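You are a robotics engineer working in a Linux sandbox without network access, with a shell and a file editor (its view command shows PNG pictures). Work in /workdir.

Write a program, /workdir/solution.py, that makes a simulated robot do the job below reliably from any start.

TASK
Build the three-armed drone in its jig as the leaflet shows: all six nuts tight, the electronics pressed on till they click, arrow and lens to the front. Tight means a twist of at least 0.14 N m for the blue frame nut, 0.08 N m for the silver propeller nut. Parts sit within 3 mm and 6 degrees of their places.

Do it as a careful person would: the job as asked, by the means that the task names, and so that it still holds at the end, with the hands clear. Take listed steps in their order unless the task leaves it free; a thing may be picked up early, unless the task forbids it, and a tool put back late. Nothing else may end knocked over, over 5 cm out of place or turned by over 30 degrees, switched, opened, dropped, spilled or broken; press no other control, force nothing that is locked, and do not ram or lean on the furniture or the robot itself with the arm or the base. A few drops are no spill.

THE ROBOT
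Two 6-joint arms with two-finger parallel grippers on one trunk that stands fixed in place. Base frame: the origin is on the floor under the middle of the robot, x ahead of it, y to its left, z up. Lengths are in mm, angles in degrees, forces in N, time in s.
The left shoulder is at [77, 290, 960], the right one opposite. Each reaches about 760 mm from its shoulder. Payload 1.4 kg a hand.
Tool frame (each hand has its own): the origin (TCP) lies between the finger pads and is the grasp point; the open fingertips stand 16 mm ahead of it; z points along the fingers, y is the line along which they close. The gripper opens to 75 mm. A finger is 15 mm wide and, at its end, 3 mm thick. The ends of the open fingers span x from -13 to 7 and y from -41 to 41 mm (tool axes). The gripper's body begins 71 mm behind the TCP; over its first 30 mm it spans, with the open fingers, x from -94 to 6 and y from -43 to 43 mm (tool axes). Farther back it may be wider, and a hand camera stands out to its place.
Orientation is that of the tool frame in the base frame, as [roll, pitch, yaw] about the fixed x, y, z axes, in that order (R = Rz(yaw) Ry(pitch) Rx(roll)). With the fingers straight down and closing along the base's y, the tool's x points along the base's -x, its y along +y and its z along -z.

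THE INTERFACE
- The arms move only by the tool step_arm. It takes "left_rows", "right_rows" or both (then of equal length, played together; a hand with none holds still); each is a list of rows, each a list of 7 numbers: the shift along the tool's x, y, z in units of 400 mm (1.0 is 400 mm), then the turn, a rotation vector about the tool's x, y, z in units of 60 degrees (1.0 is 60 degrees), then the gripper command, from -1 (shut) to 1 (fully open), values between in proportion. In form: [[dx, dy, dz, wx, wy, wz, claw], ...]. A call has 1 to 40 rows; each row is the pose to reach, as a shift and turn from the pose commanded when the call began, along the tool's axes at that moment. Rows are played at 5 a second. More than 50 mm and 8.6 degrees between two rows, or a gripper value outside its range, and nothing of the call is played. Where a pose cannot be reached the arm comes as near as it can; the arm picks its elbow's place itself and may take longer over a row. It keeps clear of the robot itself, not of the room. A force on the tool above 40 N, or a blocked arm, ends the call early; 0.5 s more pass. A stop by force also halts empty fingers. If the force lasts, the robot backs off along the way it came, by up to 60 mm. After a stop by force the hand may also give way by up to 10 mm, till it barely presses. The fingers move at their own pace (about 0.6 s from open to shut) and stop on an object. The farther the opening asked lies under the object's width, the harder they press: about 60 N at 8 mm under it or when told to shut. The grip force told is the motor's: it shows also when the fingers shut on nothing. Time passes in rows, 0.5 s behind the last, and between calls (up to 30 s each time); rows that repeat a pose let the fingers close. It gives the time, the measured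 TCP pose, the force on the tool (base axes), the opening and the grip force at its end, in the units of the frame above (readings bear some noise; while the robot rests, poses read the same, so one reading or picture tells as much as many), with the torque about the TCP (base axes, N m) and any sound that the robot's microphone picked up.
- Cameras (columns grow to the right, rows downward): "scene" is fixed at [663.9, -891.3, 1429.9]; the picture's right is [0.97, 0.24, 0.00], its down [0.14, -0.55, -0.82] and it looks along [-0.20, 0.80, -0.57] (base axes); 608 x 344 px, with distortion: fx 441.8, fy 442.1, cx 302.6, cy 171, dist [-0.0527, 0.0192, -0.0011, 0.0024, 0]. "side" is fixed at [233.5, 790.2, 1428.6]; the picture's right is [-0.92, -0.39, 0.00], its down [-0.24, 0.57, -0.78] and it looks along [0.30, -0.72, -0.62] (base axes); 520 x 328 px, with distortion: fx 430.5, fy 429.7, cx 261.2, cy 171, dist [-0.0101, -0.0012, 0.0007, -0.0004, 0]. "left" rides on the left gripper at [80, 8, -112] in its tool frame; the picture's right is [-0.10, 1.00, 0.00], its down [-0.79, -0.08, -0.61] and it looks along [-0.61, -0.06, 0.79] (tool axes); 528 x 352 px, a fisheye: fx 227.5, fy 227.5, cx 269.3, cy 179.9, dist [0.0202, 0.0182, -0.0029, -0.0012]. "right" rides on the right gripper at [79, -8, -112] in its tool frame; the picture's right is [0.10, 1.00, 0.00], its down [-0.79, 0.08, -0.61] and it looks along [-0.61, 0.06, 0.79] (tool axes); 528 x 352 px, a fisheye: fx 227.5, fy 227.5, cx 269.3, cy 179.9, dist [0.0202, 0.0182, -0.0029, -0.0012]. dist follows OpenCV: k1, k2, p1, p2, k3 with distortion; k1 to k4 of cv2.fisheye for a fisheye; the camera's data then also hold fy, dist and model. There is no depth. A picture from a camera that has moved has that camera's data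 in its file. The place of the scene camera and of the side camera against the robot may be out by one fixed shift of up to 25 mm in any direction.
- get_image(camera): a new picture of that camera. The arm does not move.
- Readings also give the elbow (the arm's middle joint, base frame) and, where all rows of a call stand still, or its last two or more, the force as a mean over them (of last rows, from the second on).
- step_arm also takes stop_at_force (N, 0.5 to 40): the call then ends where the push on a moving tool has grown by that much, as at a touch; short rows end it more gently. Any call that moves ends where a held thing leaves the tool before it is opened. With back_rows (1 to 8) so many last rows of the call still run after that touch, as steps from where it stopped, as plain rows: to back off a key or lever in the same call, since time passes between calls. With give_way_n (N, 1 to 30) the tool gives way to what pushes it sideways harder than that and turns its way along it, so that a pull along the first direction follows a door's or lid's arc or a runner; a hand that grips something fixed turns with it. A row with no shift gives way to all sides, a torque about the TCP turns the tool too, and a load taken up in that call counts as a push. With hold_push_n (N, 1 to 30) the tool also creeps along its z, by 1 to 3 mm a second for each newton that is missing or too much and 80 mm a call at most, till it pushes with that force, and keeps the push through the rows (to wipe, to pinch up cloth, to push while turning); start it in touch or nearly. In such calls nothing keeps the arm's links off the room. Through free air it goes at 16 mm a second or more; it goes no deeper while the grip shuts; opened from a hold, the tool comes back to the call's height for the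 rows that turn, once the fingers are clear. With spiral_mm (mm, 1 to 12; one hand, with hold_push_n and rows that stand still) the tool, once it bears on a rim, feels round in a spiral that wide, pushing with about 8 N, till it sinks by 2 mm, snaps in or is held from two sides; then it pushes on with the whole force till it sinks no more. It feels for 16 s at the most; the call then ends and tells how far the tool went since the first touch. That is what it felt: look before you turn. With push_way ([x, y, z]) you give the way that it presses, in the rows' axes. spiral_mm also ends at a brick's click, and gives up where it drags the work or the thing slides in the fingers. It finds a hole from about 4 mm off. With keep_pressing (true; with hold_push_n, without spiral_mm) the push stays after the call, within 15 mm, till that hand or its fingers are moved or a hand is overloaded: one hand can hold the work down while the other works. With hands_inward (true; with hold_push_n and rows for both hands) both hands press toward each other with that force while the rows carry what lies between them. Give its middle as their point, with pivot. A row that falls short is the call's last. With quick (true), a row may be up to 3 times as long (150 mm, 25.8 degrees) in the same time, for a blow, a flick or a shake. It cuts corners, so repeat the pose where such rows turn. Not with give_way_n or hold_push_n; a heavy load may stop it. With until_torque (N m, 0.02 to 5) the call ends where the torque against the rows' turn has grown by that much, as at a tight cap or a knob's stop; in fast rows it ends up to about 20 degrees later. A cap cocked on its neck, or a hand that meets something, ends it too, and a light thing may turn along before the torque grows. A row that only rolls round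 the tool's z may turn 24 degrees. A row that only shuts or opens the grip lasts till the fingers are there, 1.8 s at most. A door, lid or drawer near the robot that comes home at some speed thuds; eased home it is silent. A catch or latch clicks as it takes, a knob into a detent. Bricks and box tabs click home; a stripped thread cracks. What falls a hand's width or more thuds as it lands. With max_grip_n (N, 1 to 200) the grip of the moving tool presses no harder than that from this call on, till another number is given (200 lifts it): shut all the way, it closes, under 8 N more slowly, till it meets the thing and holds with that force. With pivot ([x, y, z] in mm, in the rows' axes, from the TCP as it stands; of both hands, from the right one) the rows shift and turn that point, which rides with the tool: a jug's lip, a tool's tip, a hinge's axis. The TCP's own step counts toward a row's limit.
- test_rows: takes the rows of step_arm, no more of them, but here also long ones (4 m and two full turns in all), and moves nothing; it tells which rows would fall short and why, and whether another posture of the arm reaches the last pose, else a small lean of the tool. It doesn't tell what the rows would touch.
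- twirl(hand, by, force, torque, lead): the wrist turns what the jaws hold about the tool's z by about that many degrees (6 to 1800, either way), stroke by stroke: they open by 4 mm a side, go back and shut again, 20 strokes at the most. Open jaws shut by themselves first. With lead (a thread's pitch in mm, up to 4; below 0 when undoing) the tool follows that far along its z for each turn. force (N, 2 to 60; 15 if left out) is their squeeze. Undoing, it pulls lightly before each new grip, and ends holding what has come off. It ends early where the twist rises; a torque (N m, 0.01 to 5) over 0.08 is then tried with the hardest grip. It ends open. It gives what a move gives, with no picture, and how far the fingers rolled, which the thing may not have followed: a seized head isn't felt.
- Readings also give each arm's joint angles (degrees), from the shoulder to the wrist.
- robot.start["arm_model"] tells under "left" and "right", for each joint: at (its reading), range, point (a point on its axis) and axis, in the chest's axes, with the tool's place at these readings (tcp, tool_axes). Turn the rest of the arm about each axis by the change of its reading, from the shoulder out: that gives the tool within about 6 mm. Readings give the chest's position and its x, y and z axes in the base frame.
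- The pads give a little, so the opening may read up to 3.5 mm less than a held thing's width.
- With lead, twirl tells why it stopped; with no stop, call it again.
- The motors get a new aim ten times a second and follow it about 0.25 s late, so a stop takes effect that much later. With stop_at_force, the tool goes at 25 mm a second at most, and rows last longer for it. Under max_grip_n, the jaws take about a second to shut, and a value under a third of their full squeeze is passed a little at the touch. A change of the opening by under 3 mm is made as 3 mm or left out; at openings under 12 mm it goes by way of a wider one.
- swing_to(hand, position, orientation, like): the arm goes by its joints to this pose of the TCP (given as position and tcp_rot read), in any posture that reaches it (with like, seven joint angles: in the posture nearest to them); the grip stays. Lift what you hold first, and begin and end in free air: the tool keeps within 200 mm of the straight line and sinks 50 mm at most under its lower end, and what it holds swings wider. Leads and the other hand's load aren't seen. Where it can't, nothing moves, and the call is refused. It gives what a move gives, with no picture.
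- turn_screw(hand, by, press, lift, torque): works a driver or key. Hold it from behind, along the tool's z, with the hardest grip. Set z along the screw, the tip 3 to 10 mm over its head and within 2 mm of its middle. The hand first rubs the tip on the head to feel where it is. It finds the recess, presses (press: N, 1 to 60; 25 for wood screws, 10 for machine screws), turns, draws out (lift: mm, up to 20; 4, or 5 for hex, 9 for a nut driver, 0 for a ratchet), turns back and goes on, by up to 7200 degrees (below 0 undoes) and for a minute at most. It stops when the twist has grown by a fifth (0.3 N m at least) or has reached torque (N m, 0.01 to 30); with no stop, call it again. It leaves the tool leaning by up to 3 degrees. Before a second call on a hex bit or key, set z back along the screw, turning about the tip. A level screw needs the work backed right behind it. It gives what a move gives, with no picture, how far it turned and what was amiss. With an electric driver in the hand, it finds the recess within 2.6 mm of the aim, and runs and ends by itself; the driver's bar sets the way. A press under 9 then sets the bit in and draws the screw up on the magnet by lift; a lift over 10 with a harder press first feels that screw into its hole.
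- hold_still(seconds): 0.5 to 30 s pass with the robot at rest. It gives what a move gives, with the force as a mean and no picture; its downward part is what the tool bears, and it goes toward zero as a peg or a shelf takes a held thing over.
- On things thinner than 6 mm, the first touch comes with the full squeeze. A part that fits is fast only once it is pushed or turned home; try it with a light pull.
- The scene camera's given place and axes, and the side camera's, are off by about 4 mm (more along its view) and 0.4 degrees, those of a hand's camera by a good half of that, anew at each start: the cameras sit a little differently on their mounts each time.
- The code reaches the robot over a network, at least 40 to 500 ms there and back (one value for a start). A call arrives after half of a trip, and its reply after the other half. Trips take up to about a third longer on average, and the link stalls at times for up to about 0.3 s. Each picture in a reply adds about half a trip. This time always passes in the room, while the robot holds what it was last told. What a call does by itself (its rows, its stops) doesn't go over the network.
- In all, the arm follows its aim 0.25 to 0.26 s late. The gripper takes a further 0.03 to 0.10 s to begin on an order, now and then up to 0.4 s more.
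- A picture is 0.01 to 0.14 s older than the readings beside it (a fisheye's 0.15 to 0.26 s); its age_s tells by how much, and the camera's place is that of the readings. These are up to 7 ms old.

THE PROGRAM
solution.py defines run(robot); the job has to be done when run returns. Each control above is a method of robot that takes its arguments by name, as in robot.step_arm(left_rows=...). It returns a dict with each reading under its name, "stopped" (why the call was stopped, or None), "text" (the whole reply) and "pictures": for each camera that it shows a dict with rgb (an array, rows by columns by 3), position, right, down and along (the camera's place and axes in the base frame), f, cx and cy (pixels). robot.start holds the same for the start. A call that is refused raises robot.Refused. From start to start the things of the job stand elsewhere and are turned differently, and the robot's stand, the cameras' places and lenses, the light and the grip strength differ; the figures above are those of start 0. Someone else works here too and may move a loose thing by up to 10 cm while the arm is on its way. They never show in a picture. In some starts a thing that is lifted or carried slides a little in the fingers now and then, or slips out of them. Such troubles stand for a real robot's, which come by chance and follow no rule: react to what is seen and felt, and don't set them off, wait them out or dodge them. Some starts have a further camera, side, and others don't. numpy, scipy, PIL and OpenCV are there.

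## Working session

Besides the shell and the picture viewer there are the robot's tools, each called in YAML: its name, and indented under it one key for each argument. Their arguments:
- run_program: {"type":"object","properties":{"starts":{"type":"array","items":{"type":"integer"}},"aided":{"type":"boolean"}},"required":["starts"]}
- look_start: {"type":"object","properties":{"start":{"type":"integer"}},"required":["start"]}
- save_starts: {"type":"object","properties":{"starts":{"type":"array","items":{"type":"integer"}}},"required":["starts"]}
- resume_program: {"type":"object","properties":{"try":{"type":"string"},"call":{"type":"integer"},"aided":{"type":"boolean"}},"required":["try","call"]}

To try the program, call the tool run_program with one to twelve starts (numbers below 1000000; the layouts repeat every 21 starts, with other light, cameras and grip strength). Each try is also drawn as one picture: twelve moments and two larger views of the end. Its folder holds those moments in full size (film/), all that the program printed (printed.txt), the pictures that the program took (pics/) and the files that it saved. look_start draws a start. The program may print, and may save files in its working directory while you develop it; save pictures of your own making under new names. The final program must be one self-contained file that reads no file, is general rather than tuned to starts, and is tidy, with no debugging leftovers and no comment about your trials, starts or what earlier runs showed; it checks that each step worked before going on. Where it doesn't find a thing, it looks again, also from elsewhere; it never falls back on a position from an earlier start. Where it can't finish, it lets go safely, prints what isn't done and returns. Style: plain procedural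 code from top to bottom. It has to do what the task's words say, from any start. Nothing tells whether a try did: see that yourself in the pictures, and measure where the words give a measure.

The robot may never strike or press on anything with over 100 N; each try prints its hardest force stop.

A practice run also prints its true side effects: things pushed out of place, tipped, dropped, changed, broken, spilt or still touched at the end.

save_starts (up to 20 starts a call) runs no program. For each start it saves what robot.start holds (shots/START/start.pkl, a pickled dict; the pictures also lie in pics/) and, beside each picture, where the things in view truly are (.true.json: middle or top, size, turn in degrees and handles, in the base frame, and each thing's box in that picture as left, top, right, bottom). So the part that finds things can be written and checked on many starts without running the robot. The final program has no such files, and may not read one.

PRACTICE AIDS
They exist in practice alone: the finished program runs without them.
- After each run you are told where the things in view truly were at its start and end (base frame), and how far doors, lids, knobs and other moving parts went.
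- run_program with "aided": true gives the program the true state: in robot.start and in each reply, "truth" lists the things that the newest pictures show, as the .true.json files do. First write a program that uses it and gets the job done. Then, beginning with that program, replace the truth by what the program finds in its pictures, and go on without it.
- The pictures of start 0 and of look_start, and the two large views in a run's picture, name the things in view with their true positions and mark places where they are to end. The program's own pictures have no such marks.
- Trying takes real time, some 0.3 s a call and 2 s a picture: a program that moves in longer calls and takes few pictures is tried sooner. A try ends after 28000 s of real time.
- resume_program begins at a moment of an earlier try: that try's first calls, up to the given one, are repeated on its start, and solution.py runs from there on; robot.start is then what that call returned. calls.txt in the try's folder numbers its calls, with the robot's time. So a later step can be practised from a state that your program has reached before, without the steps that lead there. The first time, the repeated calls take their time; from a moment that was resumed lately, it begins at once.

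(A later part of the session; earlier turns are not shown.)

View /tmp/a204.png

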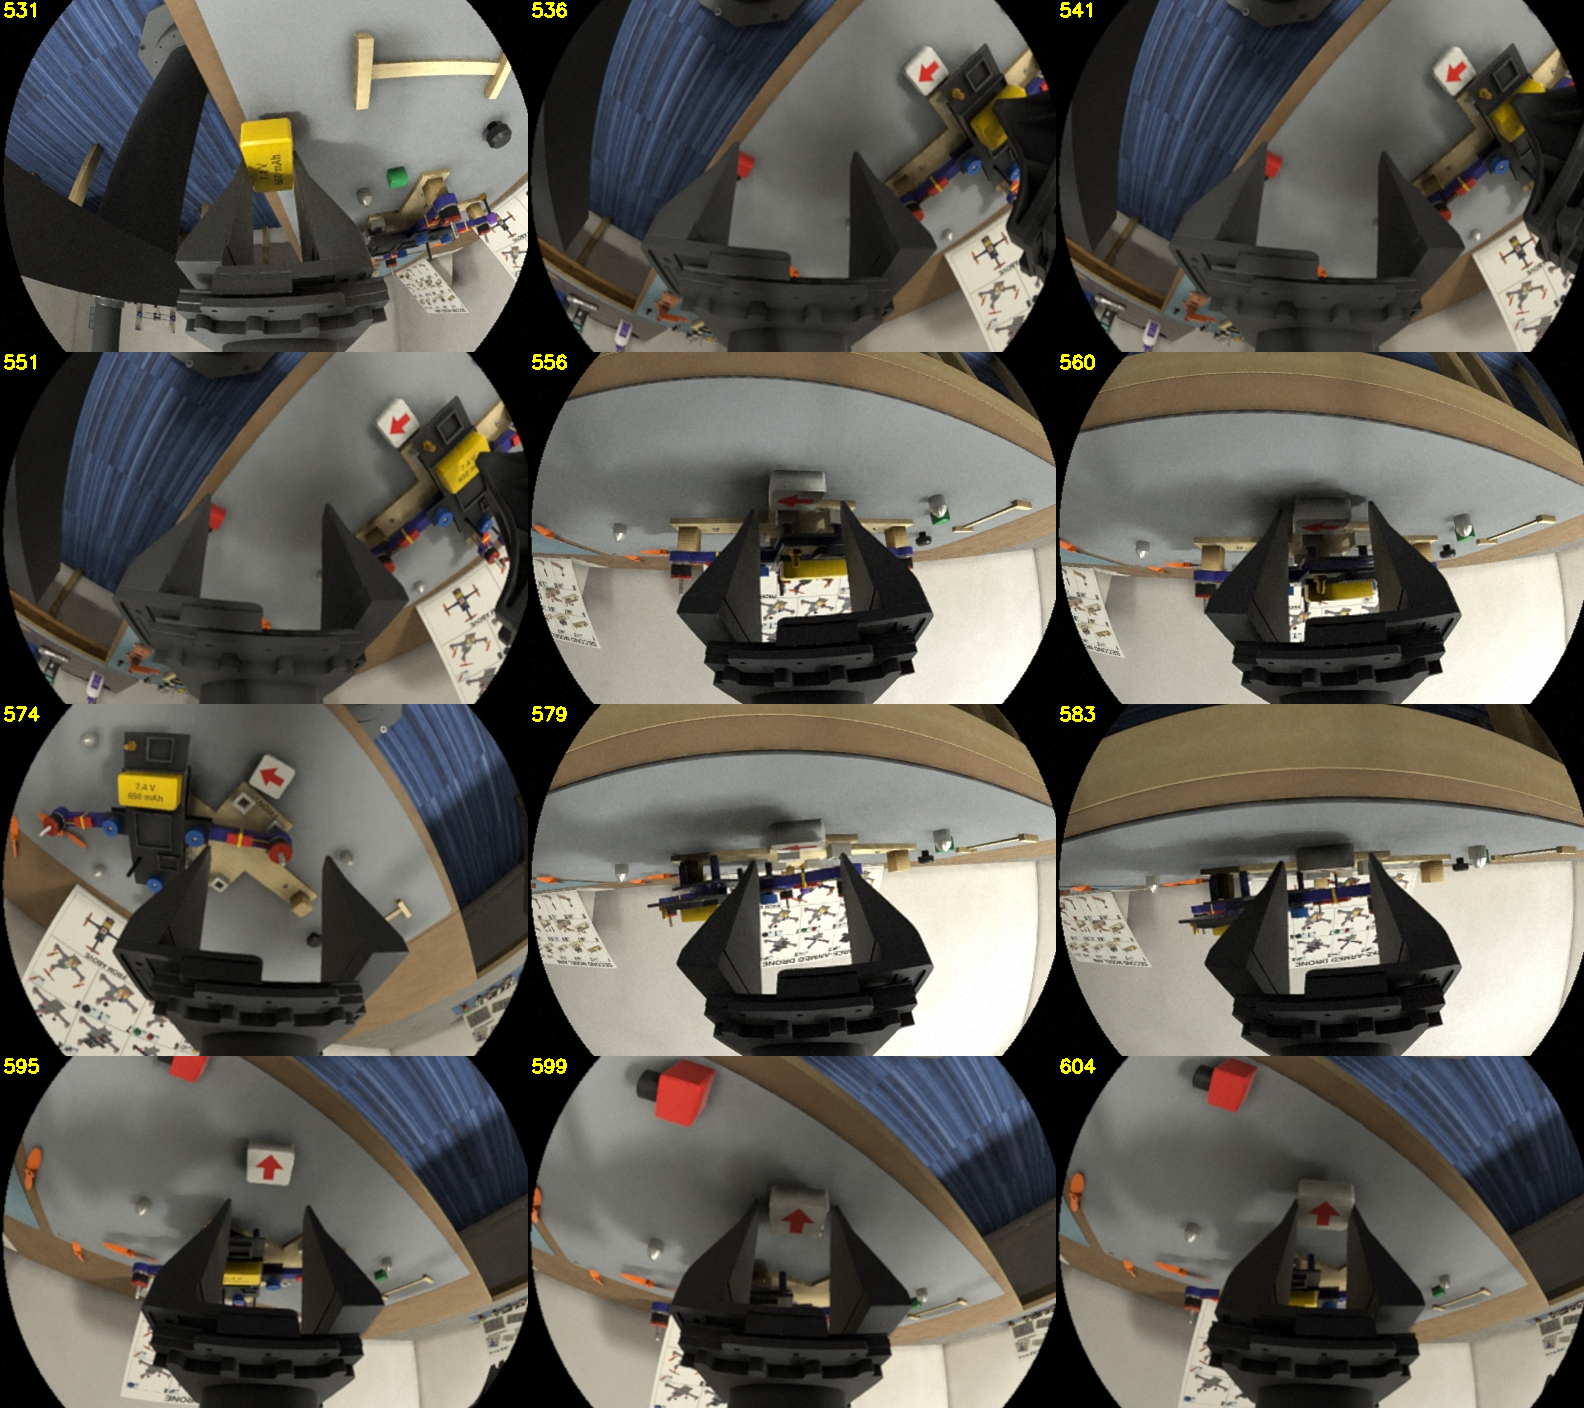

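View /tmp/a200.png

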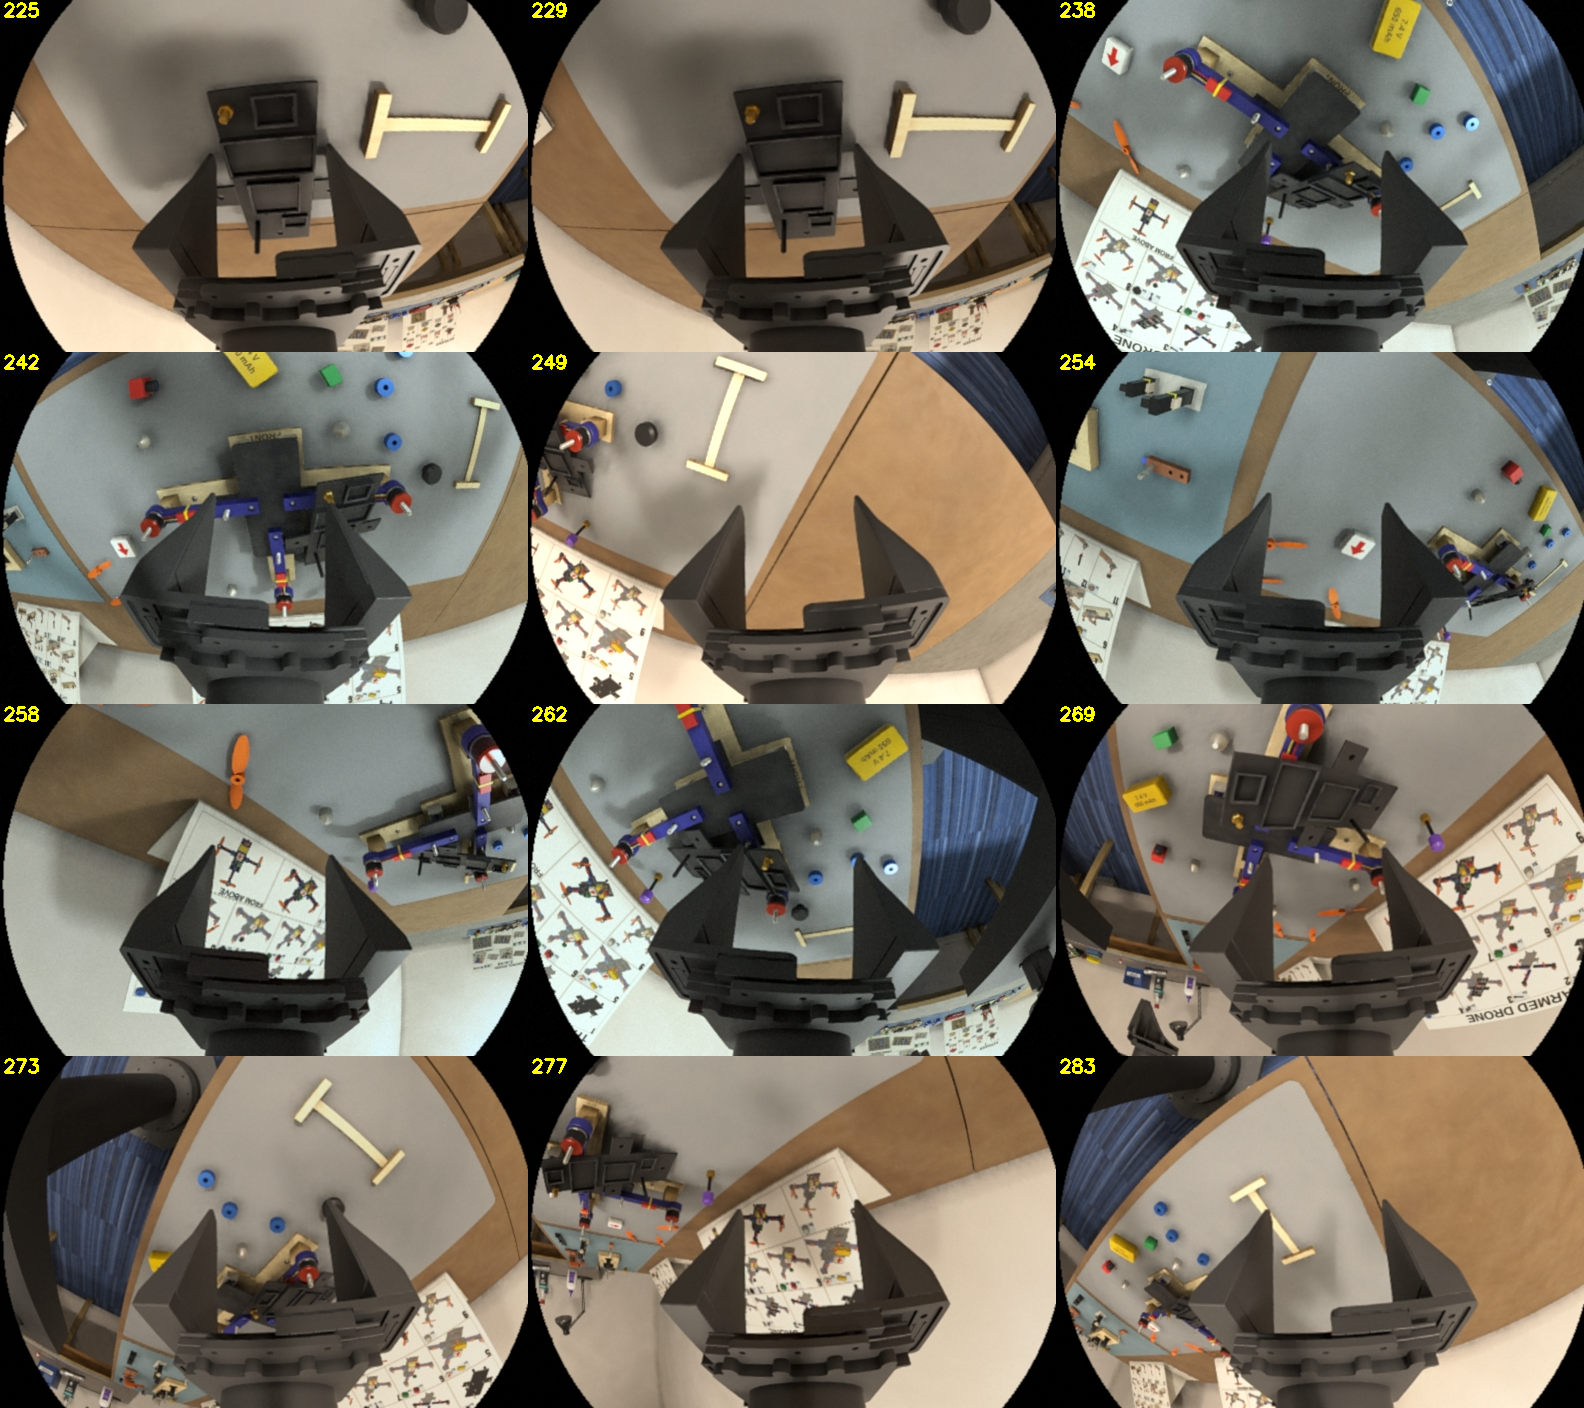

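View /tmp/a206.png

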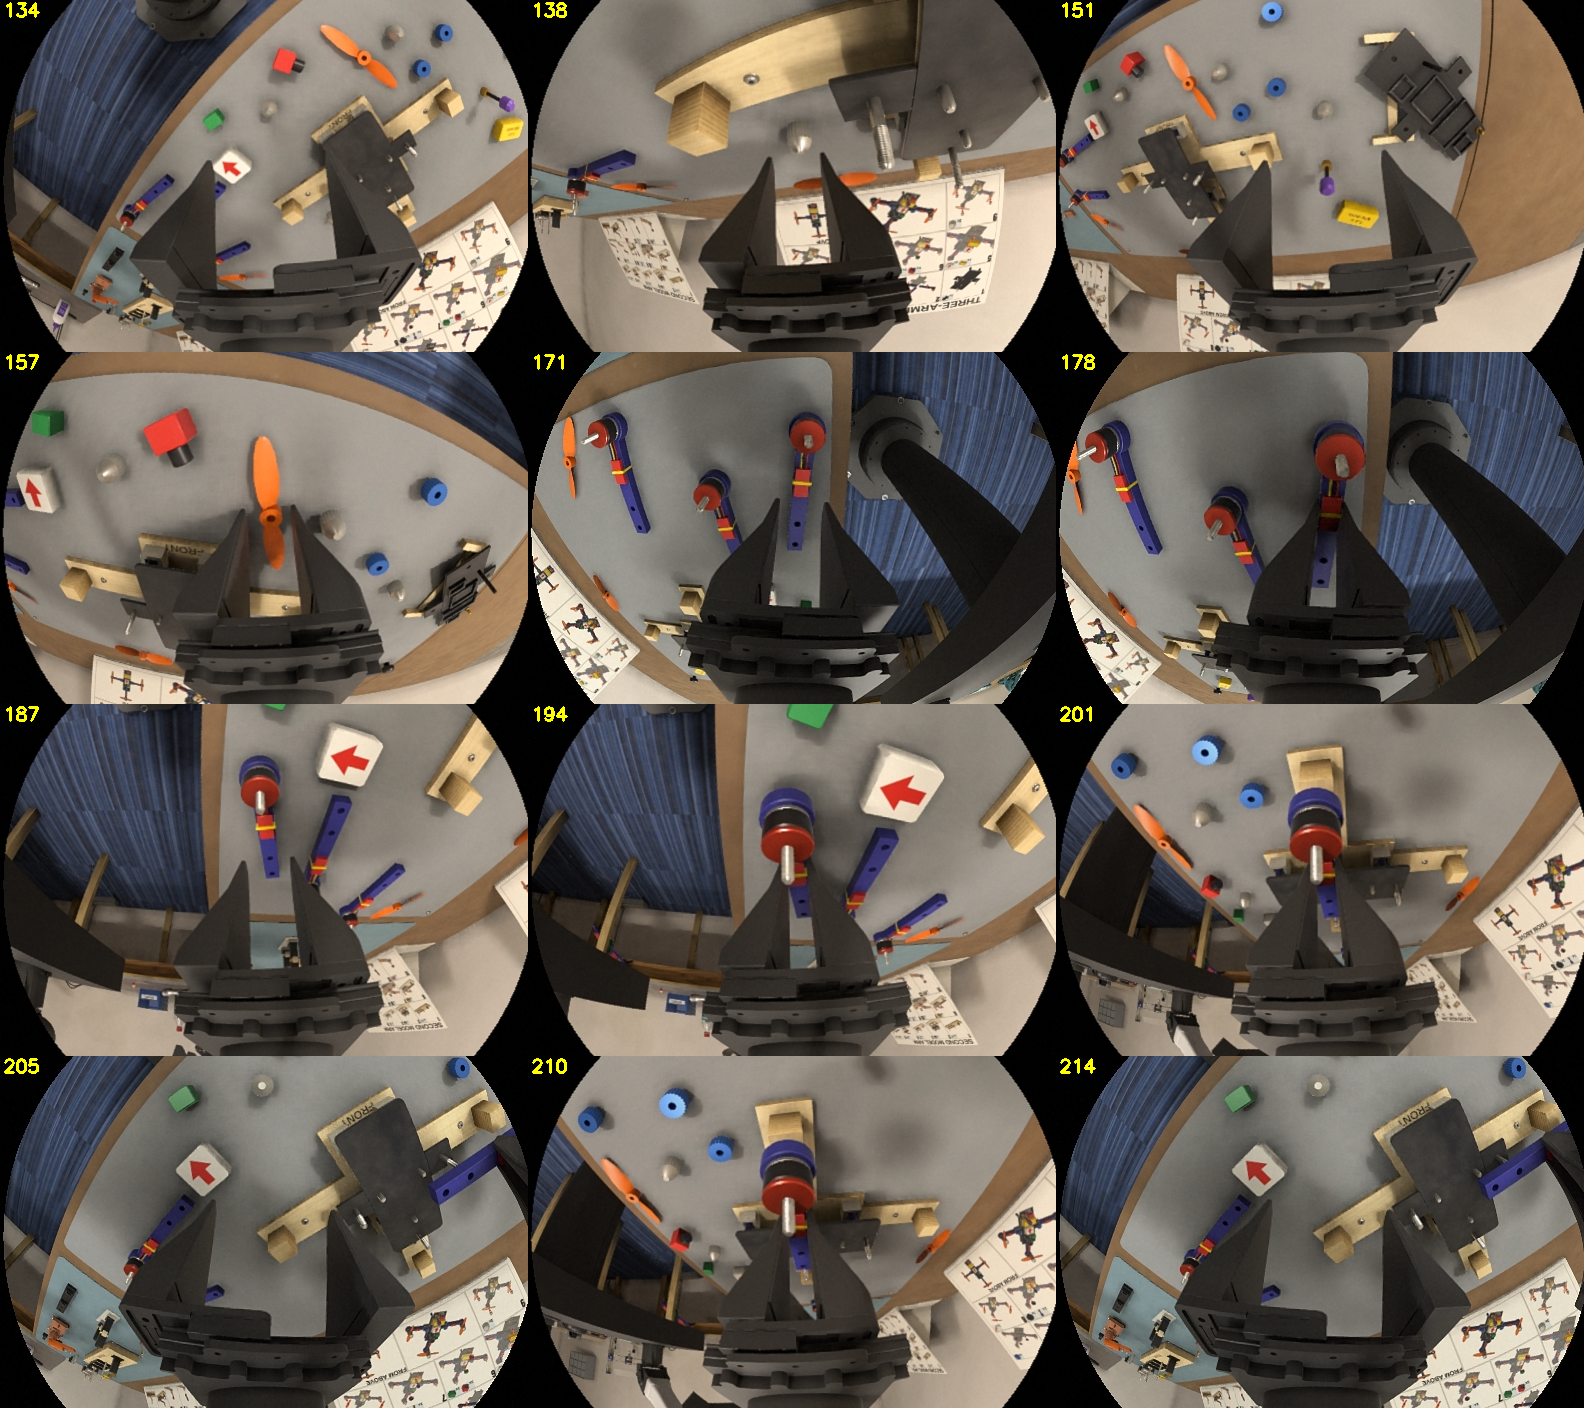

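```bash
cd /workdir; grep -v "#DBG" src/h_planning.py; grep -n "tipped" src/c_models.py src/b_solids.py
```

```text
# ---------------------------------------------------------------- room for the hand, ways and grasps

# Where a part may be pinched: point, width, headings of the hand in the part's axes, and a handicap.
# Rough pinches let the part turn in the fingers, or reach down to its pocket's rim, and serve only to bring it nearer.
ANY, SQUARE, ALONG, ACROSS, ROUGH = range(0, 360, 15), (0, 90, 180, 270), (0, 180), (90, 270), 10
PINCHES = {
    "arm": [((18, 0, 6), 14, ALONG, 0), ((42, 0, 7), 14, ALONG, 1), ((-10, 0, 6), 14, ALONG, 4), ((60, 0, 6), 14, ALONG, 3),
            ((82, 0, 19), 23.5, ANY, ROUGH)],
    "plate": [((-42, 0, 4), 60, ALONG, 0), ((-30, 0, 4), 60, ALONG, 0), ((38, 0, 3), 60, ALONG, 3), ((-70, 0, 3), 60, ALONG, 5),
              ((62, 0, 3), 60, ALONG, 5), ((38, -19, 22), 4, ANY, ROUGH)],
    "frame nut": [((0, 0, 7), 17, ANY, 0)],
    "battery": [((0, 0, 12), 28, ACROSS, 0), ((0, 0, 12), 54, ALONG, 1), ((0, 14, 12), 28, ACROSS, 3), ((0, -14, 12), 28, ACROSS, 3),
                ((0, 0, 12), 44, (60, 75, 105, 120, 240, 255, 285, 300), ROUGH), ((0, 0, 12), 60, (15, 30, 150, 165, 195, 210, 330, 345), ROUGH),
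                *[((0, y, 12), 36, [a + b for a in ACROSS for b in (-30, -15, 0, 15, 30)], ROUGH + 1) for y in (-19, 19)]],
    "controller": [((0, 0, 10), 34, SQUARE, 0), ((0, 0, 10), 46, ANY, ROUGH),
                   *[((x, y, 10), 40, (a - 15, a, a + 15), ROUGH + 1) for x, y, a in ((-10, 0, 0), (0, -10, 90), (10, 0, 180), (0, 10, 270))]],
    "camera": [((0, 0, 13), 19, ALONG, 0), ((0, 0, 13), 26, ANY, ROUGH), ((-4.5, 0, 13), 27, ANY, ROUGH + 2)],
    "receiver": [((0, 0, 10), 18, ALONG, 0), ((0, 0, 10), 14, ACROSS, 0), ((0, 0, 10), 23, ANY, ROUGH)],
    "antenna": [((0, 0, 43), 14.6, ANY, 0), ((0, 0, 24), 3.6, ANY, 2)],
    "GPS": [((0, 0, 13), 25.4, ANY, 0)],
    "propeller": [((0, 0, 5.5), 15, ALONG, 0), ((0, 0, 5.5), 38, [a + b for a in ALONG for b in (-30, -15, 15, 30, 45)], ROUGH),
                  ((0, 0, 5.5), 38, (135, 315), ROUGH + 14),
                  *[((x, 0, 4), 42 - 0.6 * abs(x), [a + b for a in ALONG], ROUGH + 20 + abs(x / 20) ** 3 + abs(b) / 2)
                    for x in (-30, 30, -37, 37) for b in (-15, 0, 15)]],
    "propeller nut": [((0, 0, 7), 16.4, ANY, 0)],
}
# Balls that hold a hand (middle in the tool's axes, radius), and five along its arm.
BALLS = np.array([[0, 0, 0, 40], [-25, 0, -40, 55], [-44, 0, -85, 72], [-44, 0, -135, 60], [-44, 0, -175, 55], [25, 0, -120, 35],
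                  [75, 0, -115, 35], *[[0, 0, 0, 55]] * 5])
SIGHT_LINE = np.linspace([80, 0, -112], [24, 0, -27], 8)  # from a hand's camera toward its fingertips


def skin(form, spacing=3.0):
    """Points on the edges and the upper faces of a shape."""
    if "skin" not in form:
        count = np.ceil(np.linalg.norm(form["b"] - form["a"], axis=1) / spacing).astype(int)
        points = [np.linspace(a, b, n + 1) for a, b, n in zip(form["a"], form["b"], count)]
        low, high = form["a"].min(0), form["a"].max(0)
        floor = np.mgrid[low[0]:high[0]:spacing, low[1]:high[1]:spacing, 0:1].reshape(3, -1).T
        rays = unit(floor - 1e5 * UP)
        far = cast([(form, np.eye(4))], 1e5 * UP, rays)[0]
        points = np.concatenate(points + [1e5 * UP + rays[far < np.inf] * far[far < np.inf, None]])
        form["skin"] = points[np.unique(np.round(points / 1.5), axis=0, return_index=True)[1]]
    return form["skin"]


def obstacles(job, *left_out):
    return np.concatenate([np.zeros((0, 3))] + [carry(at, skin(form)) for form, at in bodies(job, *left_out) + job["to_come"]])


@functools.lru_cache(maxsize=None)
def hand_solids(width, opening):
    """The half of the hand at positive y, with the room that a finger sweeps between a width and an opening."""
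    a, b = width / 2, opening / 2
    waist = rect(-25, 7, a, b + 7.5)
    return [solid(waist, -11, 16, BLACK, rect(-4.5, 7, a, b + 3)), solid(rect(-78, 7, a + 2, b + 36), -71, -11, BLACK, waist),
            solid(rect(-100, -45, -1, max(50, b + 42)), -64, -46, BLACK),
            solid(rect(-108, 10, -1, max(50, b + 42)), -100, -64, BLACK), solid(rect(-140, -10, -1, 40), -250, -100, BLACK),
            solid(rect(-15, 88, -1, 18), -130, -118, BLACK),
            solid(rect(-11, 11, -1, 26), -22, 2, BLACK, at=pose([80, 0, -112], [0, -37.6, 0]))]


def hand_hull(opening):
    hull = np.concatenate([np.linspace(s["v"][a], s["v"][b], 7) for s in hand_solids(0, opening) for a, b in s["edges"][:, :2]])
    return np.r_[hull, hull * [1, -1, 1]]


def room(tools, points, width, opening):
    """For each tool pose, how far the hand stays from the points and its body from the mat, and how high its tips are."""
    solids = hand_solids(width, opening)
    corners = np.concatenate([s["v"] for s in solids])
    corners = np.r_[corners, corners * [1, -1, 1]]
    heights = tools[:, 2, :3] @ corners.T + tools[:, 2, 3:] - MAT_TOP
    out = np.minimum(heights[:, corners[:, 2] < -40].min(1) / 2 - 1, 15)
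    for k, tool in enumerate(tools):
        x, y, z = local = tool[:3, :3].T @ points.T - (tool[:3, 3] @ tool[:3, :3])[:, None]
        local[1] = np.abs(y)
        local = local[:, (z < 23) & (y < opening / 2 + 22 - 0.5 * z) & (np.abs(x) < np.minimum(30 - 1.8 * z, 155))]
        for s in solids:
            out[k] = (s["normals"] @ local - s["offsets"][:, None]).max(0).min(initial=out[k])
    return out, heights.min(1)


def pinch_at(point, yaw, pitch, depth=4):
    """The tool pose whose fingertips reach past a point by a depth."""
    return tool_at(point, yaw, pitch) @ pose([-1.2 - 3 * np.sin(np.radians(pitch)), 0, depth - 16])


def tipped_pinches(kind):
    """The pinches of the upright part that close level after it has tipped, and rough ones about its middle."""
    form, found = SHAPES[kind], []
    for point, width, yaws, handicap in PINCHES[upright(kind)]:
        lines = [(form["rest"] @ tool_at(point, yaw))[:3, 1] for yaw in yaws]
        found.append((carry(form["rest"], point), width, [round(np.degrees(np.arctan2(-x, y))) for x, y, z in lines if abs(z) < 0.12], handicap))
    for yaw in ANY:
        along, across, height = carry(pose(turn=-yaw * UP), skin(form)).T
        near = np.abs(along) < 10
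        middle = carry(pose(turn=yaw * UP), [0, (across[near].min() + across[near].max()) / 2, 0.55 * height[near].max()])
        found += [(middle, np.ptp(across[near]), [yaw], ROUGH + np.ptp(across[near]) / 15)] * bool(np.ptp(across[near]) < 45)
    return found


def grasps(kind):
    """All ways to hold a part: the tool's pose in the part's axes, the width, a merit, and a number shared by alike ones."""
    form = SHAPES[kind]
    if "grasps" not in form:
        found, groups, period = [], {}, 360 // SYMMETRY.get(kind, 1)
        for k, (point, width, yaws, handicap) in enumerate(PINCHES[kind] if kind in KIT else tipped_pinches(kind)):
            blade = (np.sign(point[0]) if kind in KIT else 1.25) * (upright(kind) == "propeller")
            for yaw in yaws:
                pinch = (*carry(pose(turn=-yaw * UP), point).round(1), yaw % period, handicap)
                for pitch in (*range(-50, 30, 10), *range(28, 47, 3), *range(48, 57, 2)):
                    for depth in (2.5, 4, 5.5, 7.5):
                        rough = handicap >= ROUGH or kind in POCKETS and point[2] - depth < 6.5
                        found.append(dict(tool=pinch_at(point, yaw, pitch, depth), width=width, rough=rough, name=(k, yaw, pitch, depth),
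                                          merit=depth - 1.5 - handicap - 0.12 * abs(pitch - 5), blade=blade,
                                          way=(pinch, pitch), group=groups.setdefault((pinch, pitch, depth), len(groups))))
        form.update(grasps=found, fits={}, **{key: np.array([g[key] for g in found]) for key in ("tool", "merit", "rough", "blade", "group")})
    return form["grasps"]


def tool_on(at, grasp):
    """The tool's pose for a grasp, or for all of a shape's. A blade is pinched with the tips on the ground, however it leans."""
    if not np.any(grasp["blade"]):
        return at @ grasp["tool"]
    return np.where(np.not_equal(grasp["blade"], 0)[..., None, None], pose([*at[:2, 3], MAT_TOP], heading(at) * UP), at) @ grasp["tool"]


def rolled_back(grasp):
    """A pinched blade stands up on edge. This turns the hand so that the propeller falls the right way up when let go."""
    return about(4 * UP, 3 * abs(grasp["blade"]) * UP, np.array([-27, -6, 0]) * grasp["blade"])


def spare_rating(spare, least):
    return np.where(spare > least, 4 * np.log(np.clip(spare, 1, 30) / 30), -np.inf)


def reach_rating(hand, tools, hover, least):
    """From 0 down, how near to the arm's limits tool poses are; -inf where they are beyond them or lie too flat."""
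    usable = (np.abs(tools[..., 2, 1]) < 0.3) & (tools[..., 2, 2] < -0.5)
    return spare_rating(usable * np.minimum(ease(hand, tools), ease(hand, raised(tools, hover))), least)


def room_rating(kind, grasp, at, points, extra):
    """From 0 down, how much room a grasp of a part at a pose has, with the fingers extra mm wider, and view; -inf with none."""
    form, width, tool = SHAPES[kind], grasp["width"], tool_on(at, grasp)
    if grasp["group"] not in form["fits"]:
        form["fits"][grasp["group"]] = room(raised(grasp["tool"], 1000)[None], skin(form) + 1000 * UP, width + 3, width + 3)[0][0] > 0.4
    if not form["fits"][grasp["group"]]:
        return -np.inf
    free, low = room(np.array([tool, raised(tool, 12)]), points, width, min(width + extra, 75))
    if free.min() < 0.3 or low[0] < min(carry(at, form["a"])[:, 2].min() - MAT_TOP, 0) - 0.5:
        return -np.inf
    over = points[(points[:, 2] > tool[2, 3]) & (np.linalg.norm(points - tool[:3, 3], axis=1) < 300)]
    free = min(*free, *room(np.array([raised(tool, height) for height in (24, 36, 48)]), over, width, min(width + extra, 75))[0] - 1.5, 6)
    blind = (np.linalg.norm(over[:, None] - carry(tool, SIGHT_LINE), axis=-1) < 15).any()
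    return 6 * np.log((free + 0.6) / 6.6) - 7 * blind if free >= 0.3 else -np.inf


def best_carry(hand, kind, start, goal, points, exact=True, floor=-80.0):
    """The best alike grasps to take a part at one pose and to put it at another: (rating, taking, putting) or None."""
    every, form, best = grasps(kind), SHAPES[kind], None
    reach = [reach_rating(hand, tool_on(start, form), 0, 3), reach_rating(hand, tool_on(goal, form), 25, 8 if exact else 3)]
    hopes = np.full((3, form["group"].max() + 1), -np.inf)
    for row, values in zip(hopes, (*reach, np.where(form["rough"] & exact, -np.inf, form["merit"]))):
        np.maximum.at(row, form["group"], values)
    for group in np.argsort(-hopes.sum(0)):
        if hopes[:, group].sum() <= floor:
            break
        rating, chosen = hopes[:, group].sum(), []
        for side, (at, extra) in enumerate(((start, 12), (goal, 7))):
            top, members = (floor - rating + hopes[side, group], None), np.flatnonzero(form["group"] == group)
            for k in members[np.argsort(-reach[side][members], kind="stable")]:
                if reach[side][k] > top[0]:
                    value = reach[side][k] + room_rating(kind, every[k], at, points, extra)
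                    top = (value, every[k]) if value > top[0] else top
            if top[1] is None:
                break
            rating += top[0] - hopes[side, group]
            chosen.append(top[1])
        if len(chosen) == 2:
            floor, best = rating, (rating, *chosen)
    return best


def best_way(kind, start, goals, points, exact=True, floor=-80.0):
    """The best carry by either hand to one of some goals: (rating, taking, putting, hand, goal) or None."""
    best = None
    for hand in HANDS:
        for goal in goals:
            found = best_carry(hand, kind, start, goal, points, exact, floor)
            floor, best = (found[0], (*found, hand, goal)) if found else (floor, best)
    return best


def promise(kind, at, points, exact, stages):
    """For poses on the mat (places x headings), how well a hand could carry a part between them and a given pose."""
    every, form, best = grasps(kind), SHAPES[kind], np.full(stages.shape[:2], -np.inf)
    for hand in HANDS:
        hopes = reach_rating(hand, tool_on(at, form), 25 * exact, 8 if exact else 3) + np.where(form["rough"] & exact, -np.inf, form["merit"])
        tried = set()
        for k in np.argsort(-hopes)[:np.isfinite(hopes).sum()]:
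            if len(tried) < 6 and every[k]["way"] not in tried:
                rating = hopes[k] + room_rating(kind, every[k], at, points, 7 if exact else 12)
                if rating > -np.inf:
                    tried.add(every[k]["way"])
                    best = np.maximum(best, rating + reach_rating(hand, stages @ every[k]["tool"], 0, 10))
    turns = SYMMETRY.get(kind, 1)
    return np.tile(best.reshape(len(best), turns, -1).max(1), turns)


def goals_of(seat):
    """The poses in which a part may be brought to rest on a seat."""
    return [raised(goal_of(dict(seat, yaw=yaw)), seat["rest"]) for yaw in (range(0, 180, 15) if seat["kind"] == "propeller" else [seat["yaw"]])]


def last_seat(job, kind):
    return [seat for seat in job["seats"] if seat["kind"] == upright(kind)][-1]


def by_then(job, seat):
    """The job as it will stand when a seat's turn has come."""
    before = list(itertools.takewhile(lambda s: s is not seat, [s for s in job["seats"] if not s["part"]]))
    gone = {s["kind"] for s in before} - {seat["kind"]}
    return dict(job, parts=[p for p in job["parts"] if p["state"] != "loose" or upright(p["kind"]) not in gone],
                to_come=[(SHAPES[s["kind"]], goal) for s in before for goal in goals_of(s)[::2]])


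def access(job, part, *left_out):
    """How well a part can be picked up as it lies; -inf if not at all."""
    return (best_way(part["kind"], part["at"], [part["at"]], obstacles(job, part, *left_out), False) or [-np.inf])[0]


def stages_for(job, part, rest=np.eye(4)):
    """Poses of a part on the mat (places x headings), and for each 0 if it is free now and later, else -inf."""
    body = carry(rest, skin(SHAPES[part["kind"]])[::2]) * [1, 1, 0]
    heights = np.maximum(height_map(job, part), height_map(by_then(job, last_seat(job, part["kind"])), part))
    places = carry(job["jig"], level_grid(MAT_HALF - 15)[::10, ::10].reshape(-1, 3) + [*MAT_MIDDLE, -1])
    turns = np.array([pose(turn=[0, 0, heading(job["jig"]) + yaw]) @ pose(-body.mean(0)) for yaw in range(0, 360, 15)])
    free = np.zeros((len(places), len(turns)))
    for k, turn in enumerate(turns):
        spots = places[:, None] + carry(turn, body)
        on_mat = (np.abs(carry(inverse(job["jig"]), spots)[..., :2] - MAT_MIDDLE) < MAT_HALF - 2 + 30 * (part["kind"] == "plate")).all((1, 2))
        free[:, k] = np.where(on_mat & (heights[map_cells(spots)].max(1) <= MAT_TOP), 0, -np.inf)
    return np.array([pose(place) for place in places])[:, None] @ turns @ rest, free


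def roominess(job, part, places):
    return np.minimum(KDTree(obstacles(job, part)[:, :2]).query(places[:, :2])[0], 110)


def upright_goals(job, part, count):
    """Poses on some roomy places near the robot in which to let go of a tipped part."""
    stages, free = stages_for(job, part, SHAPES[part["kind"]]["righted"])
    places, goals = stages[..., :3, 3].mean(1), []
    hopes = roominess(job, part, places) - np.abs(reach_to(places) - 400) / 3 + free.max(1)
    for _ in range(count):
        k = hopes.argmax()
        goals += list(stages[k, free[k] == 0][::2])
        hopes[np.linalg.norm(places - places[k], axis=1) < 70] = -np.inf
    return goals


def best_stage(job, part, seat, shunned=(0, 0, 0)):
    """The carry to a free place on the mat from where a part best goes on to a seat, or is righted, and the rating of that."""
    kind, now, exact = part["kind"], obstacles(job, part), part["kind"] in KIT
    goals, then = (goals_of(seat)[::2], obstacles(by_then(job, seat), part)) if exact else (upright_goals(job, part, 1), now)
    stages, free = stages_for(job, part)
    places, far = stages[..., :3, 3].mean(1), np.maximum(reach_to(stages[..., 3]) - 450, 0) / 25
    handy = -45 - np.linalg.norm(stages[..., :2, 3] - [380, 0], axis=-1) / 20
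    onward = np.max([handy] + [promise(kind, goal, then, exact, stages) for goal in goals], 0)
    hopes = free + promise(kind, part["at"], now, False, stages) + onward - far
    hopes += (-np.linalg.norm(places - goal_of(seat)[:3, 3], axis=1) / 150 if exact else roominess(job, part, places) / 10)[:, None]
    hopes[np.linalg.norm(places - shunned, axis=1) < 130], best = -np.inf, (-np.inf, None, None)
    for _ in range(10):
        cell = np.unravel_index(hopes.argmax(), hopes.shape)
        first = best_way(kind, part["at"], [stages[cell]], now, False) if hopes[cell] > -np.inf else None
        put = first and stages[cell] @ rolled_back(first[2]) @ first[2]["tool"]
        if first and ease(first[3], put) > 3 and room(put[None], now, first[2]["width"], first[2]["width"])[0][0] > 0.2:
            second = (best_way(kind, stages[cell], goals, then, exact) or [handy[cell]])[0]
            worth = first[0] / 2 + second - far[cell]
            best = (worth, first, second) if worth > best[0] else best
        hopes[np.linalg.norm(places - places[cell[0]], axis=1) < 45] -= 3
    return best[1:]


def ground_under(job, place):
    return MAT_TOP if (np.abs(carry(inverse(job["jig"]), place)[:2] - MAT_MIDDLE) < MAT_HALF).all() else MAT_TOP - 2


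def combings(hand, part):
    """Ways for a fingertip that turn a propeller end-on to a hand, or draw another part nearer or out from under the board.

    Each has its spots, the hand's heading, the part's pose after, and a handicap.
    A propeller that is pushed clockwise, on its blade's high edge, may roll over.
    """
    middle, inward, ways = part["at"][:3, 3], toward_shoulder(hand, part["at"]), []
    if part["kind"] != "propeller":
        for yaw, far in itertools.product((180, 165, 195) if middle[0] < BOARD[0] + 60 else [bearing(hand, middle)], (36, 24, 16)):
            drawn = carry(pose(turn=yaw * UP), [-1, 0, 0])
            behind = np.max((middle - carry(part["at"], skin(SHAPES[part["kind"]]))) @ drawn) + 10
            ways.append((middle + np.arange(-behind, far + 14 - behind, 4)[:, None] * drawn, yaw, pose(far * drawn) @ part["at"], 0))
        return ways
    skew = wrap(heading(part["at"]) - bearing(hand, middle), 180)
    for turn, side, (far, lead) in itertools.product((skew, skew - 180), (1, -1), ((32, 24), (44, 14))):
        if 10 < abs(turn) < 140:
            angles = np.linspace(np.sign(turn) * (lead + 6) + turn, np.sign(turn) * lead, 16)
            spots = np.array([middle + carry(pose(turn=angle * UP), side * far * inward) for angle in angles])
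            ways.append((spots, bearing(hand, spots[0]), about(middle, turn=-turn * UP) @ part["at"], far / 10 - side + 8 * (turn > 0)))
    return ways


def best_comb(job, part, least):
    """The hand and the tool poses that comb a part best with shut fingers, which reach farthest with the camera aside."""
    points, heights, best = obstacles(job, part), height_map(job, part), (-np.inf, None, None)
    for hand in HANDS:
        for spots, yaw, after, handicap in combings(hand, part):
            then = access(job, dict(part, at=after), part)
            if then < least:
                continue
            crowded = heights[map_cells(carry(after, skin(SHAPES[part["kind"]])))].max() > MAT_TOP + 1
            handicap += min(-then, 60) / 2 + 10 * crowded
            for roll, pitch in itertools.product((90, -90, 70, -70), range(21, 60, 2)):
                tip = tool_at(2.5 * UP, yaw, pitch) @ pose(turn=roll * UP) @ pose([-1, 0, -15])
                tools = np.array([pose([*spot[:2], ground_under(job, spot)]) @ tip for spot in spots])
                rating = spare_rating(ease(hand, tools).min(), 3) - handicap - pitch / 10
                if rating > best[0] and room(raised(tools[::3], 5), points + 5 * UP, 0, 0)[0].min() > 1:
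                    best = (rating, hand, tools)
    return best[1:]


def best_drag(job, part):
    """The hand and the steepest tool poses that draw a far propeller nearer with a corner of shut fingers in its bore."""
    points, middle, best = obstacles(job, part), part["at"][:3, 3], (-np.inf, None, None)
    hand = nearer_hand(middle)
    spots = [*middle[:2], MAT_TOP + 7] + np.arange(-1, 30, 3)[:, None] * toward_shoulder(hand, part["at"])
    skew = wrap(heading(part["at"]) - bearing(hand, middle), 180)
    for roll, pitch, yaw in itertools.product((50, -50, 60, -60, 70, -70, 80, -80), range(45, 68), (0, 12, -12)):
        tip = tool_at([0, 0, 0], bearing(hand, middle) + yaw, pitch) @ pose(turn=roll * UP)
        low = min(carry(tip, [[7, -2.5, 15], [7, 2.5, 15]]), key=lambda corner: corner[2])
        tools = np.array([pose(spot - low) @ tip for spot in spots])
        rating = -pitch - (abs(roll) + abs(yaw)) / 20 - 8 * (roll * skew > 0)
        if rating > best[0] and ease(hand, tools).min() > 3.5 and room(raised(tools[::3], 2), points + 2 * UP, 0, 0)[0].min() > 0:
            best = (rating, hand, tools)
    return best[1:]


def height_map(job, *left_out):
    """The greatest height within about 14 mm of each place of a 4 mm grid."""
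    heights, points = np.full((300, 400), MAT_TOP, np.float32), obstacles(job, *left_out)
    np.maximum.at(heights, map_cells(points), points[:, 2])
    heights = cv2.dilate(heights, cv2.getStructuringElement(cv2.MORPH_ELLIPSE, (9, 9)))
    front, sides = map_cells(BOARD * [[1, -1, 1], [1, 1, 1]])
    heights[:front[0], sides[0]:sides[1]] = BOARD[2]
    return heights


def map_cells(points):
    return tuple(np.clip((points[..., k] + shift) / 4, 0, last).astype(int) for k, shift, last in ((0, 100, 299), (1, 800, 399)))


def above(hand, at, height):
    """A pose raised, out from under the shoulders' board, and drawn in or tilted where it would else near the arm's limits."""
    tips = carry(at, [[x, y, 16] for x in (-5, 7) for y in (-28, 28)])
    if (np.abs(tips).min(0) < BOARD + [4, 0, 0]).all():
        at = pose([(BOARD[0] + 4 - tips[:, 0].min()) * np.clip((height - 25) / 20, 0, 1), 0, 0]) @ at
    inward, across = toward_shoulder(hand, at), np.cross(UP, toward_shoulder(hand, at))
    changes = np.mgrid[0:150:2, -30:31:2].reshape(2, -1).T
    ways = np.tile(np.eye(4), (len(changes), 1, 1))
    ways[:, :3, :3] = Rotation.from_rotvec(changes[:, 1:] * across, degrees=True).as_matrix() @ at[:3, :3]
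    ways[:, :3, 3] = at[:3, 3] + height * UP + changes[:, :1] * inward
    lack = np.maximum(min(ease(hand, at), 8) - 0.1 - ease(hand, ways), 0)
    return ways[np.argmin(100 * lack + np.abs(changes) @ [1, 3])]


def route(job, hand, goal, opening=0):
    """A way up, over everything that is known, past the other arm and down to a pose: the rise and the rest, or None."""
    start, part, heights = wish(job, hand), job[hand]["held"], height_map(job)
    hull, beside = hand_hull(round(max(job[hand]["width"], opening))), true_pose(job, other(hand))[None]
    hull = np.r_[hull, carry(part["grip"], skin(SHAPES[part["kind"]])[::3])] if part else hull
    least = min(15, apart(hand, np.array([start, goal]), beside).min() - 3)
    for inward in (0, 80, 160):
        for level in np.arange(min(start[2, 3], goal[2, 3]), 1000, 10):
            ends = [above(hand, at, max(level - at[2, 3], 0)) for at in (start, goal)]
            drawn = [pose(inward * toward_shoulder(hand, at)) @ at for at in ends if inward]
            stops = [ends[0], *[at for at in drawn if ease(hand, at) > 5], ends[1]]
            way = [at for a, b in zip(stops, stops[1:]) for at in arc(hand, a, b)]
            points = np.array([carry(at, hull) for at in [ends[0]] + way])
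            if (points[..., 2] - heights[map_cells(points)]).min() > 10:
                break
        rise = line(start, ends[0], 12) + [ends[0]] if np.linalg.norm(gap(start, ends[0])[:3]) > 3 else []
        way += [ends[1]] + line(ends[1], goal, 12) if np.linalg.norm(gap(goal, ends[1])[:3]) > 3 else []
        if apart(hand, np.array(rise + way), beside).min() > least:
            return rise, way + [goal]
    return None


def arc(hand, start, goal):
    """Poses from one (left out) to another, with each joint turning evenly."""
    a, b, way = joints_for(hand, start)[0], joints_for(hand, goal)[0], gap(start, goal)
    count = int(max(np.linalg.norm(way[:3]) / 28, np.linalg.norm(way[3:]) / 6, np.abs(b - a).max() / 6)) + 2
    return [tool_for(hand, q) for q in np.linspace(a, b, count)[1:]]


def travel(job, hand, goal, opening=None):
    """Takes a hand through free air to a pose, and sets its opening on the way."""
    way = route(job, hand, goal, opening or 0)
    if way is None:
        raise Setback("the other arm is in the way")
    move(job, hand, way[0] + ([] if opening is None else [opening]) + way[1])
    behind = np.linalg.norm(gap(job[hand]["read"], job[hand]["aim"])[:3])
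    if behind > 30:
        raise Setback(f"the {hand} arm is held up")
    if behind > 9:
        aim_at(job, hand, job[hand]["aim"])


def home_of(hand):
    side = np.sign(SHOULDER[hand][1])
    return tool_at([290, 420 * side, 960], 25 * side, 15)


def park(job, hand):
    """Takes a hand out of the way, after the other one if that bars the way."""
    if np.linalg.norm(gap(home_of(hand), wish(job, hand))[:3]) > 30:
        if route(job, hand, home_of(hand)) is None:
            travel(job, other(hand), home_of(other(hand)))
        travel(job, hand, home_of(hand))


def limb(hand, tools):
    """Middles of the balls that hold a hand and its arm, for tool poses."""
    swing, lift, elbow = np.radians(joints_for(hand, tools)[0].T[:3, :, None])
    out = np.cos(swing) * [1, 0, 0] + np.sin(swing) * [0, 1, 0]
    upper, fore = (np.sin(a) * out + np.cos(a) * UP for a in (lift, lift + elbow - np.radians(BEND)))
    arm = [SHOULDER[hand] + 20 * out + a * UPPER * upper + b * FORE * fore for a, b in ((0.6, 0), (1, 0), (1, 0.33), (1, 0.67), (1, 1))]
    return np.concatenate([tools[:, None, :3, 3] + BALLS[:-5, :3] @ tools[:, :3, :3].swapaxes(1, 2), np.stack(arm, 1)], 1)


def apart(hand, tools, beside):
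    """How far an arm stays, at each of some tool poses, from the other one at all of its poses beside."""
    far = np.linalg.norm(limb(hand, tools)[:, None, :, None] - limb(other(hand), beside)[None, :, None], axis=-1)
    return (far - BALLS[:, 3] - BALLS[:, 3:]).min((1, 2, 3))


def best_watch(job, hand, part, tool, sink):
    """The pose from which the other hand's camera best tells how far a part lies from the camera of a hand at a pose."""
    form, at, watcher = SHAPES[part["kind"]], tool @ part["grip"], other(hand)
    point, mount, fingers = at[:3, 3] + 5 * UP, job[watcher]["mount"], finger_shape(75)
    view, turns, sights = dict(job[watcher]["lens"], at=mount), [], []
    for slant, turn, pitch in itertools.product((38, 50, 62), range(-80, 81, 20), range(0, 50, 10)):
        lined, ray = tool_at([0, 0, 0], turn, pitch), tool_at([0, 0, 0], 0, slant)[:3, 2]
        rays = (ray + np.r_[0.2 * np.eye(3), -0.2 * np.eye(3)]) @ lined[:3, :3]
        if in_picture(view, project(view, mount[:3, 3] + 100 * rays), 8).all() and (cast([(fingers, np.eye(4))], mount[:3, 3], rays)[1] < 0).all():
            turns.append(lined @ pose(-mount[:3, 3]))
            sights.append(ray)
    tools = np.array([pose(point, [0, 0, yaw]) @ pose(-far * ray) @ lined for far in (190, 230, 280, 340)
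                      for yaw in range(0, 360, 12) for lined, ray in zip(turns, sights)])
    tools = tools[(ease(watcher, tools) > 12) & (tools[:, 2, 3] > MAT_TOP + 30)]
    beside = np.array([raised(tool, -sink), tool, above(hand, tool, 60)])
    swept = np.concatenate([carry(over @ part["grip"], skin(form)[::25]) for over in beside])
    free = np.minimum(apart(watcher, tools, beside), np.min(
        np.linalg.norm(limb(watcher, tools)[:, :3, None] - swept, axis=-1) - BALLS[:3, 3:], (1, 2)))
    tools, rated = tools[np.argsort(-free)[:np.sum(free > 28)]], []
    heights, hull, tried = height_map(job), hand_hull(75), set()
    others, ray = bodies(job, near=point), unit(point - (tool @ job[hand]["mount"])[:3, 3])
    for watch, spare in zip(tools, -np.sort(-free)):
        eye, points = tuple(carry(watch, mount[:3, 3]).round()), carry(watch, hull)
        if eye not in tried and (points[:, 2] - heights[map_cells(points)]).min() > 15:
            tried.add(eye)
            view.update(at=watch @ mount, near=[(finger_shape(part["width"]), tool @ pose([x, 0, 2])) for x in (-2, 2)])
            edges = outline(view, form, at, others, most=120)
            points = carry(at, edges["local"])
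            rates = edge_rates(view, points, edges["normal"]) @ ray * np.exp(-0.5 * (np.linalg.norm(points - point, axis=1) / 60) ** 2)
            worth = np.sum(edges["trust"] * np.tanh(np.linalg.norm(edges["step"], axis=1) / 40) * np.abs(rates) ** 1.3)
            rated.append((worth * min(1, 0.6 + spare / 120), watch))
    rated.sort(key=lambda entry: -entry[0])
    return next((watch for worth, watch in rated[:20] if route(job, watcher, watch, 75)), None)
src/c_models.py:95:# Turns after which a part that has been tipped over comes to rest. Each such rest counts as a kind of its own.
src/c_models.py:108:def tipped_shape(kind, turn):
src/c_models.py:109:    """A tipped shape, with the motion after which it falls upright when let go, or on its side if it is upside down."""
src/c_models.py:115:SHAPES.update({f"{kind}, tipped by {turn}": tipped_shape(kind, turn) for kind in TIPS for turn in TIPS[kind]})
src/c_models.py:117:SHAPES[ROLLED] = tipped_shape("receiver", (0, 90, 0))
```

```bash
cd /workdir && cat > /tmp/m.py <<'E'
import sys,glob,re,cv2,numpy as np
def pics(run):
    run='/workdir/runs/'+run
    calls=[int(re.match(r'\s*(\d+)',l).group(1)) for l in open(run+'/calls.txt') if 'get_image' in l]
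    p=sorted(glob.glob(run+'/pics/*.png'),key=lambda p:int(re.match(r'\d+',p.split('/')[-1]).group()))
    print(run,len(calls),len(p),p[:6])
    p=p[len(p)-len(calls):]
    return dict(zip(calls,p))
P=pics('058_start206'); print([c for c in P if c<135 or c>860])
Q=pics('058_start204'); print([c for c in Q if c<200])
E
python /tmp/m.py
```

```text
/workdir/runs/058_start206 290 294 ['/workdir/runs/058_start206/pics/000_scene.png', '/workdir/runs/058_start206/pics/000_left.png', '/workdir/runs/058_start206/pics/000_right.png', '/workdir/runs/058_start206/pics/000_side.png', '/workdir/runs/058_start206/pics/004_left.png', '/workdir/runs/058_start206/pics/006_left.png']
[3, 5, 7, 9, 11, 14, 16, 18, 20, 23, 25, 27, 29, 31, 33, 36, 38, 40, 42, 45, 53, 55, 57, 59, 61, 63, 75, 78, 80, 82, 85, 94, 97, 99, 101, 103, 114, 116, 118, 120, 122, 125, 134, 861, 864, 866, 868, 871, 875, 876, 878, 879, 881, 882, 884, 885, 887, 888, 891, 892, 895, 897, 899, 901, 904, 908, 909, 911, 912, 914, 915, 917, 918, 921, 922]
/workdir/runs/058_start204 293 297 ['/workdir/runs/058_start204/pics/000_scene.png', '/workdir/runs/058_start204/pics/000_left.png', '/workdir/runs/058_start204/pics/000_right.png', '/workdir/runs/058_start204/pics/000_side.png', '/workdir/runs/058_start204/pics/004_left.png', '/workdir/runs/058_start204/pics/006_left.png']
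[3, 5, 7, 9, 11, 14, 16, 18, 20, 23, 25, 27, 29, 32, 34, 36, 38, 40, 42, 44, 46, 48, 50, 53, 61, 63, 65, 67, 69, 72, 81, 83, 85, 87, 89, 91, 103, 105, 107, 109, 112, 116, 117, 119, 120, 122, 123, 125, 126, 130, 131, 134, 136, 138, 141, 145, 146, 148, 149, 151, 152, 154, 155, 159, 160, 163, 165, 167, 170, 174, 175, 177, 178, 180, 181, 183, 184, 186, 187, 189, 190, 194, 195, 198]
```

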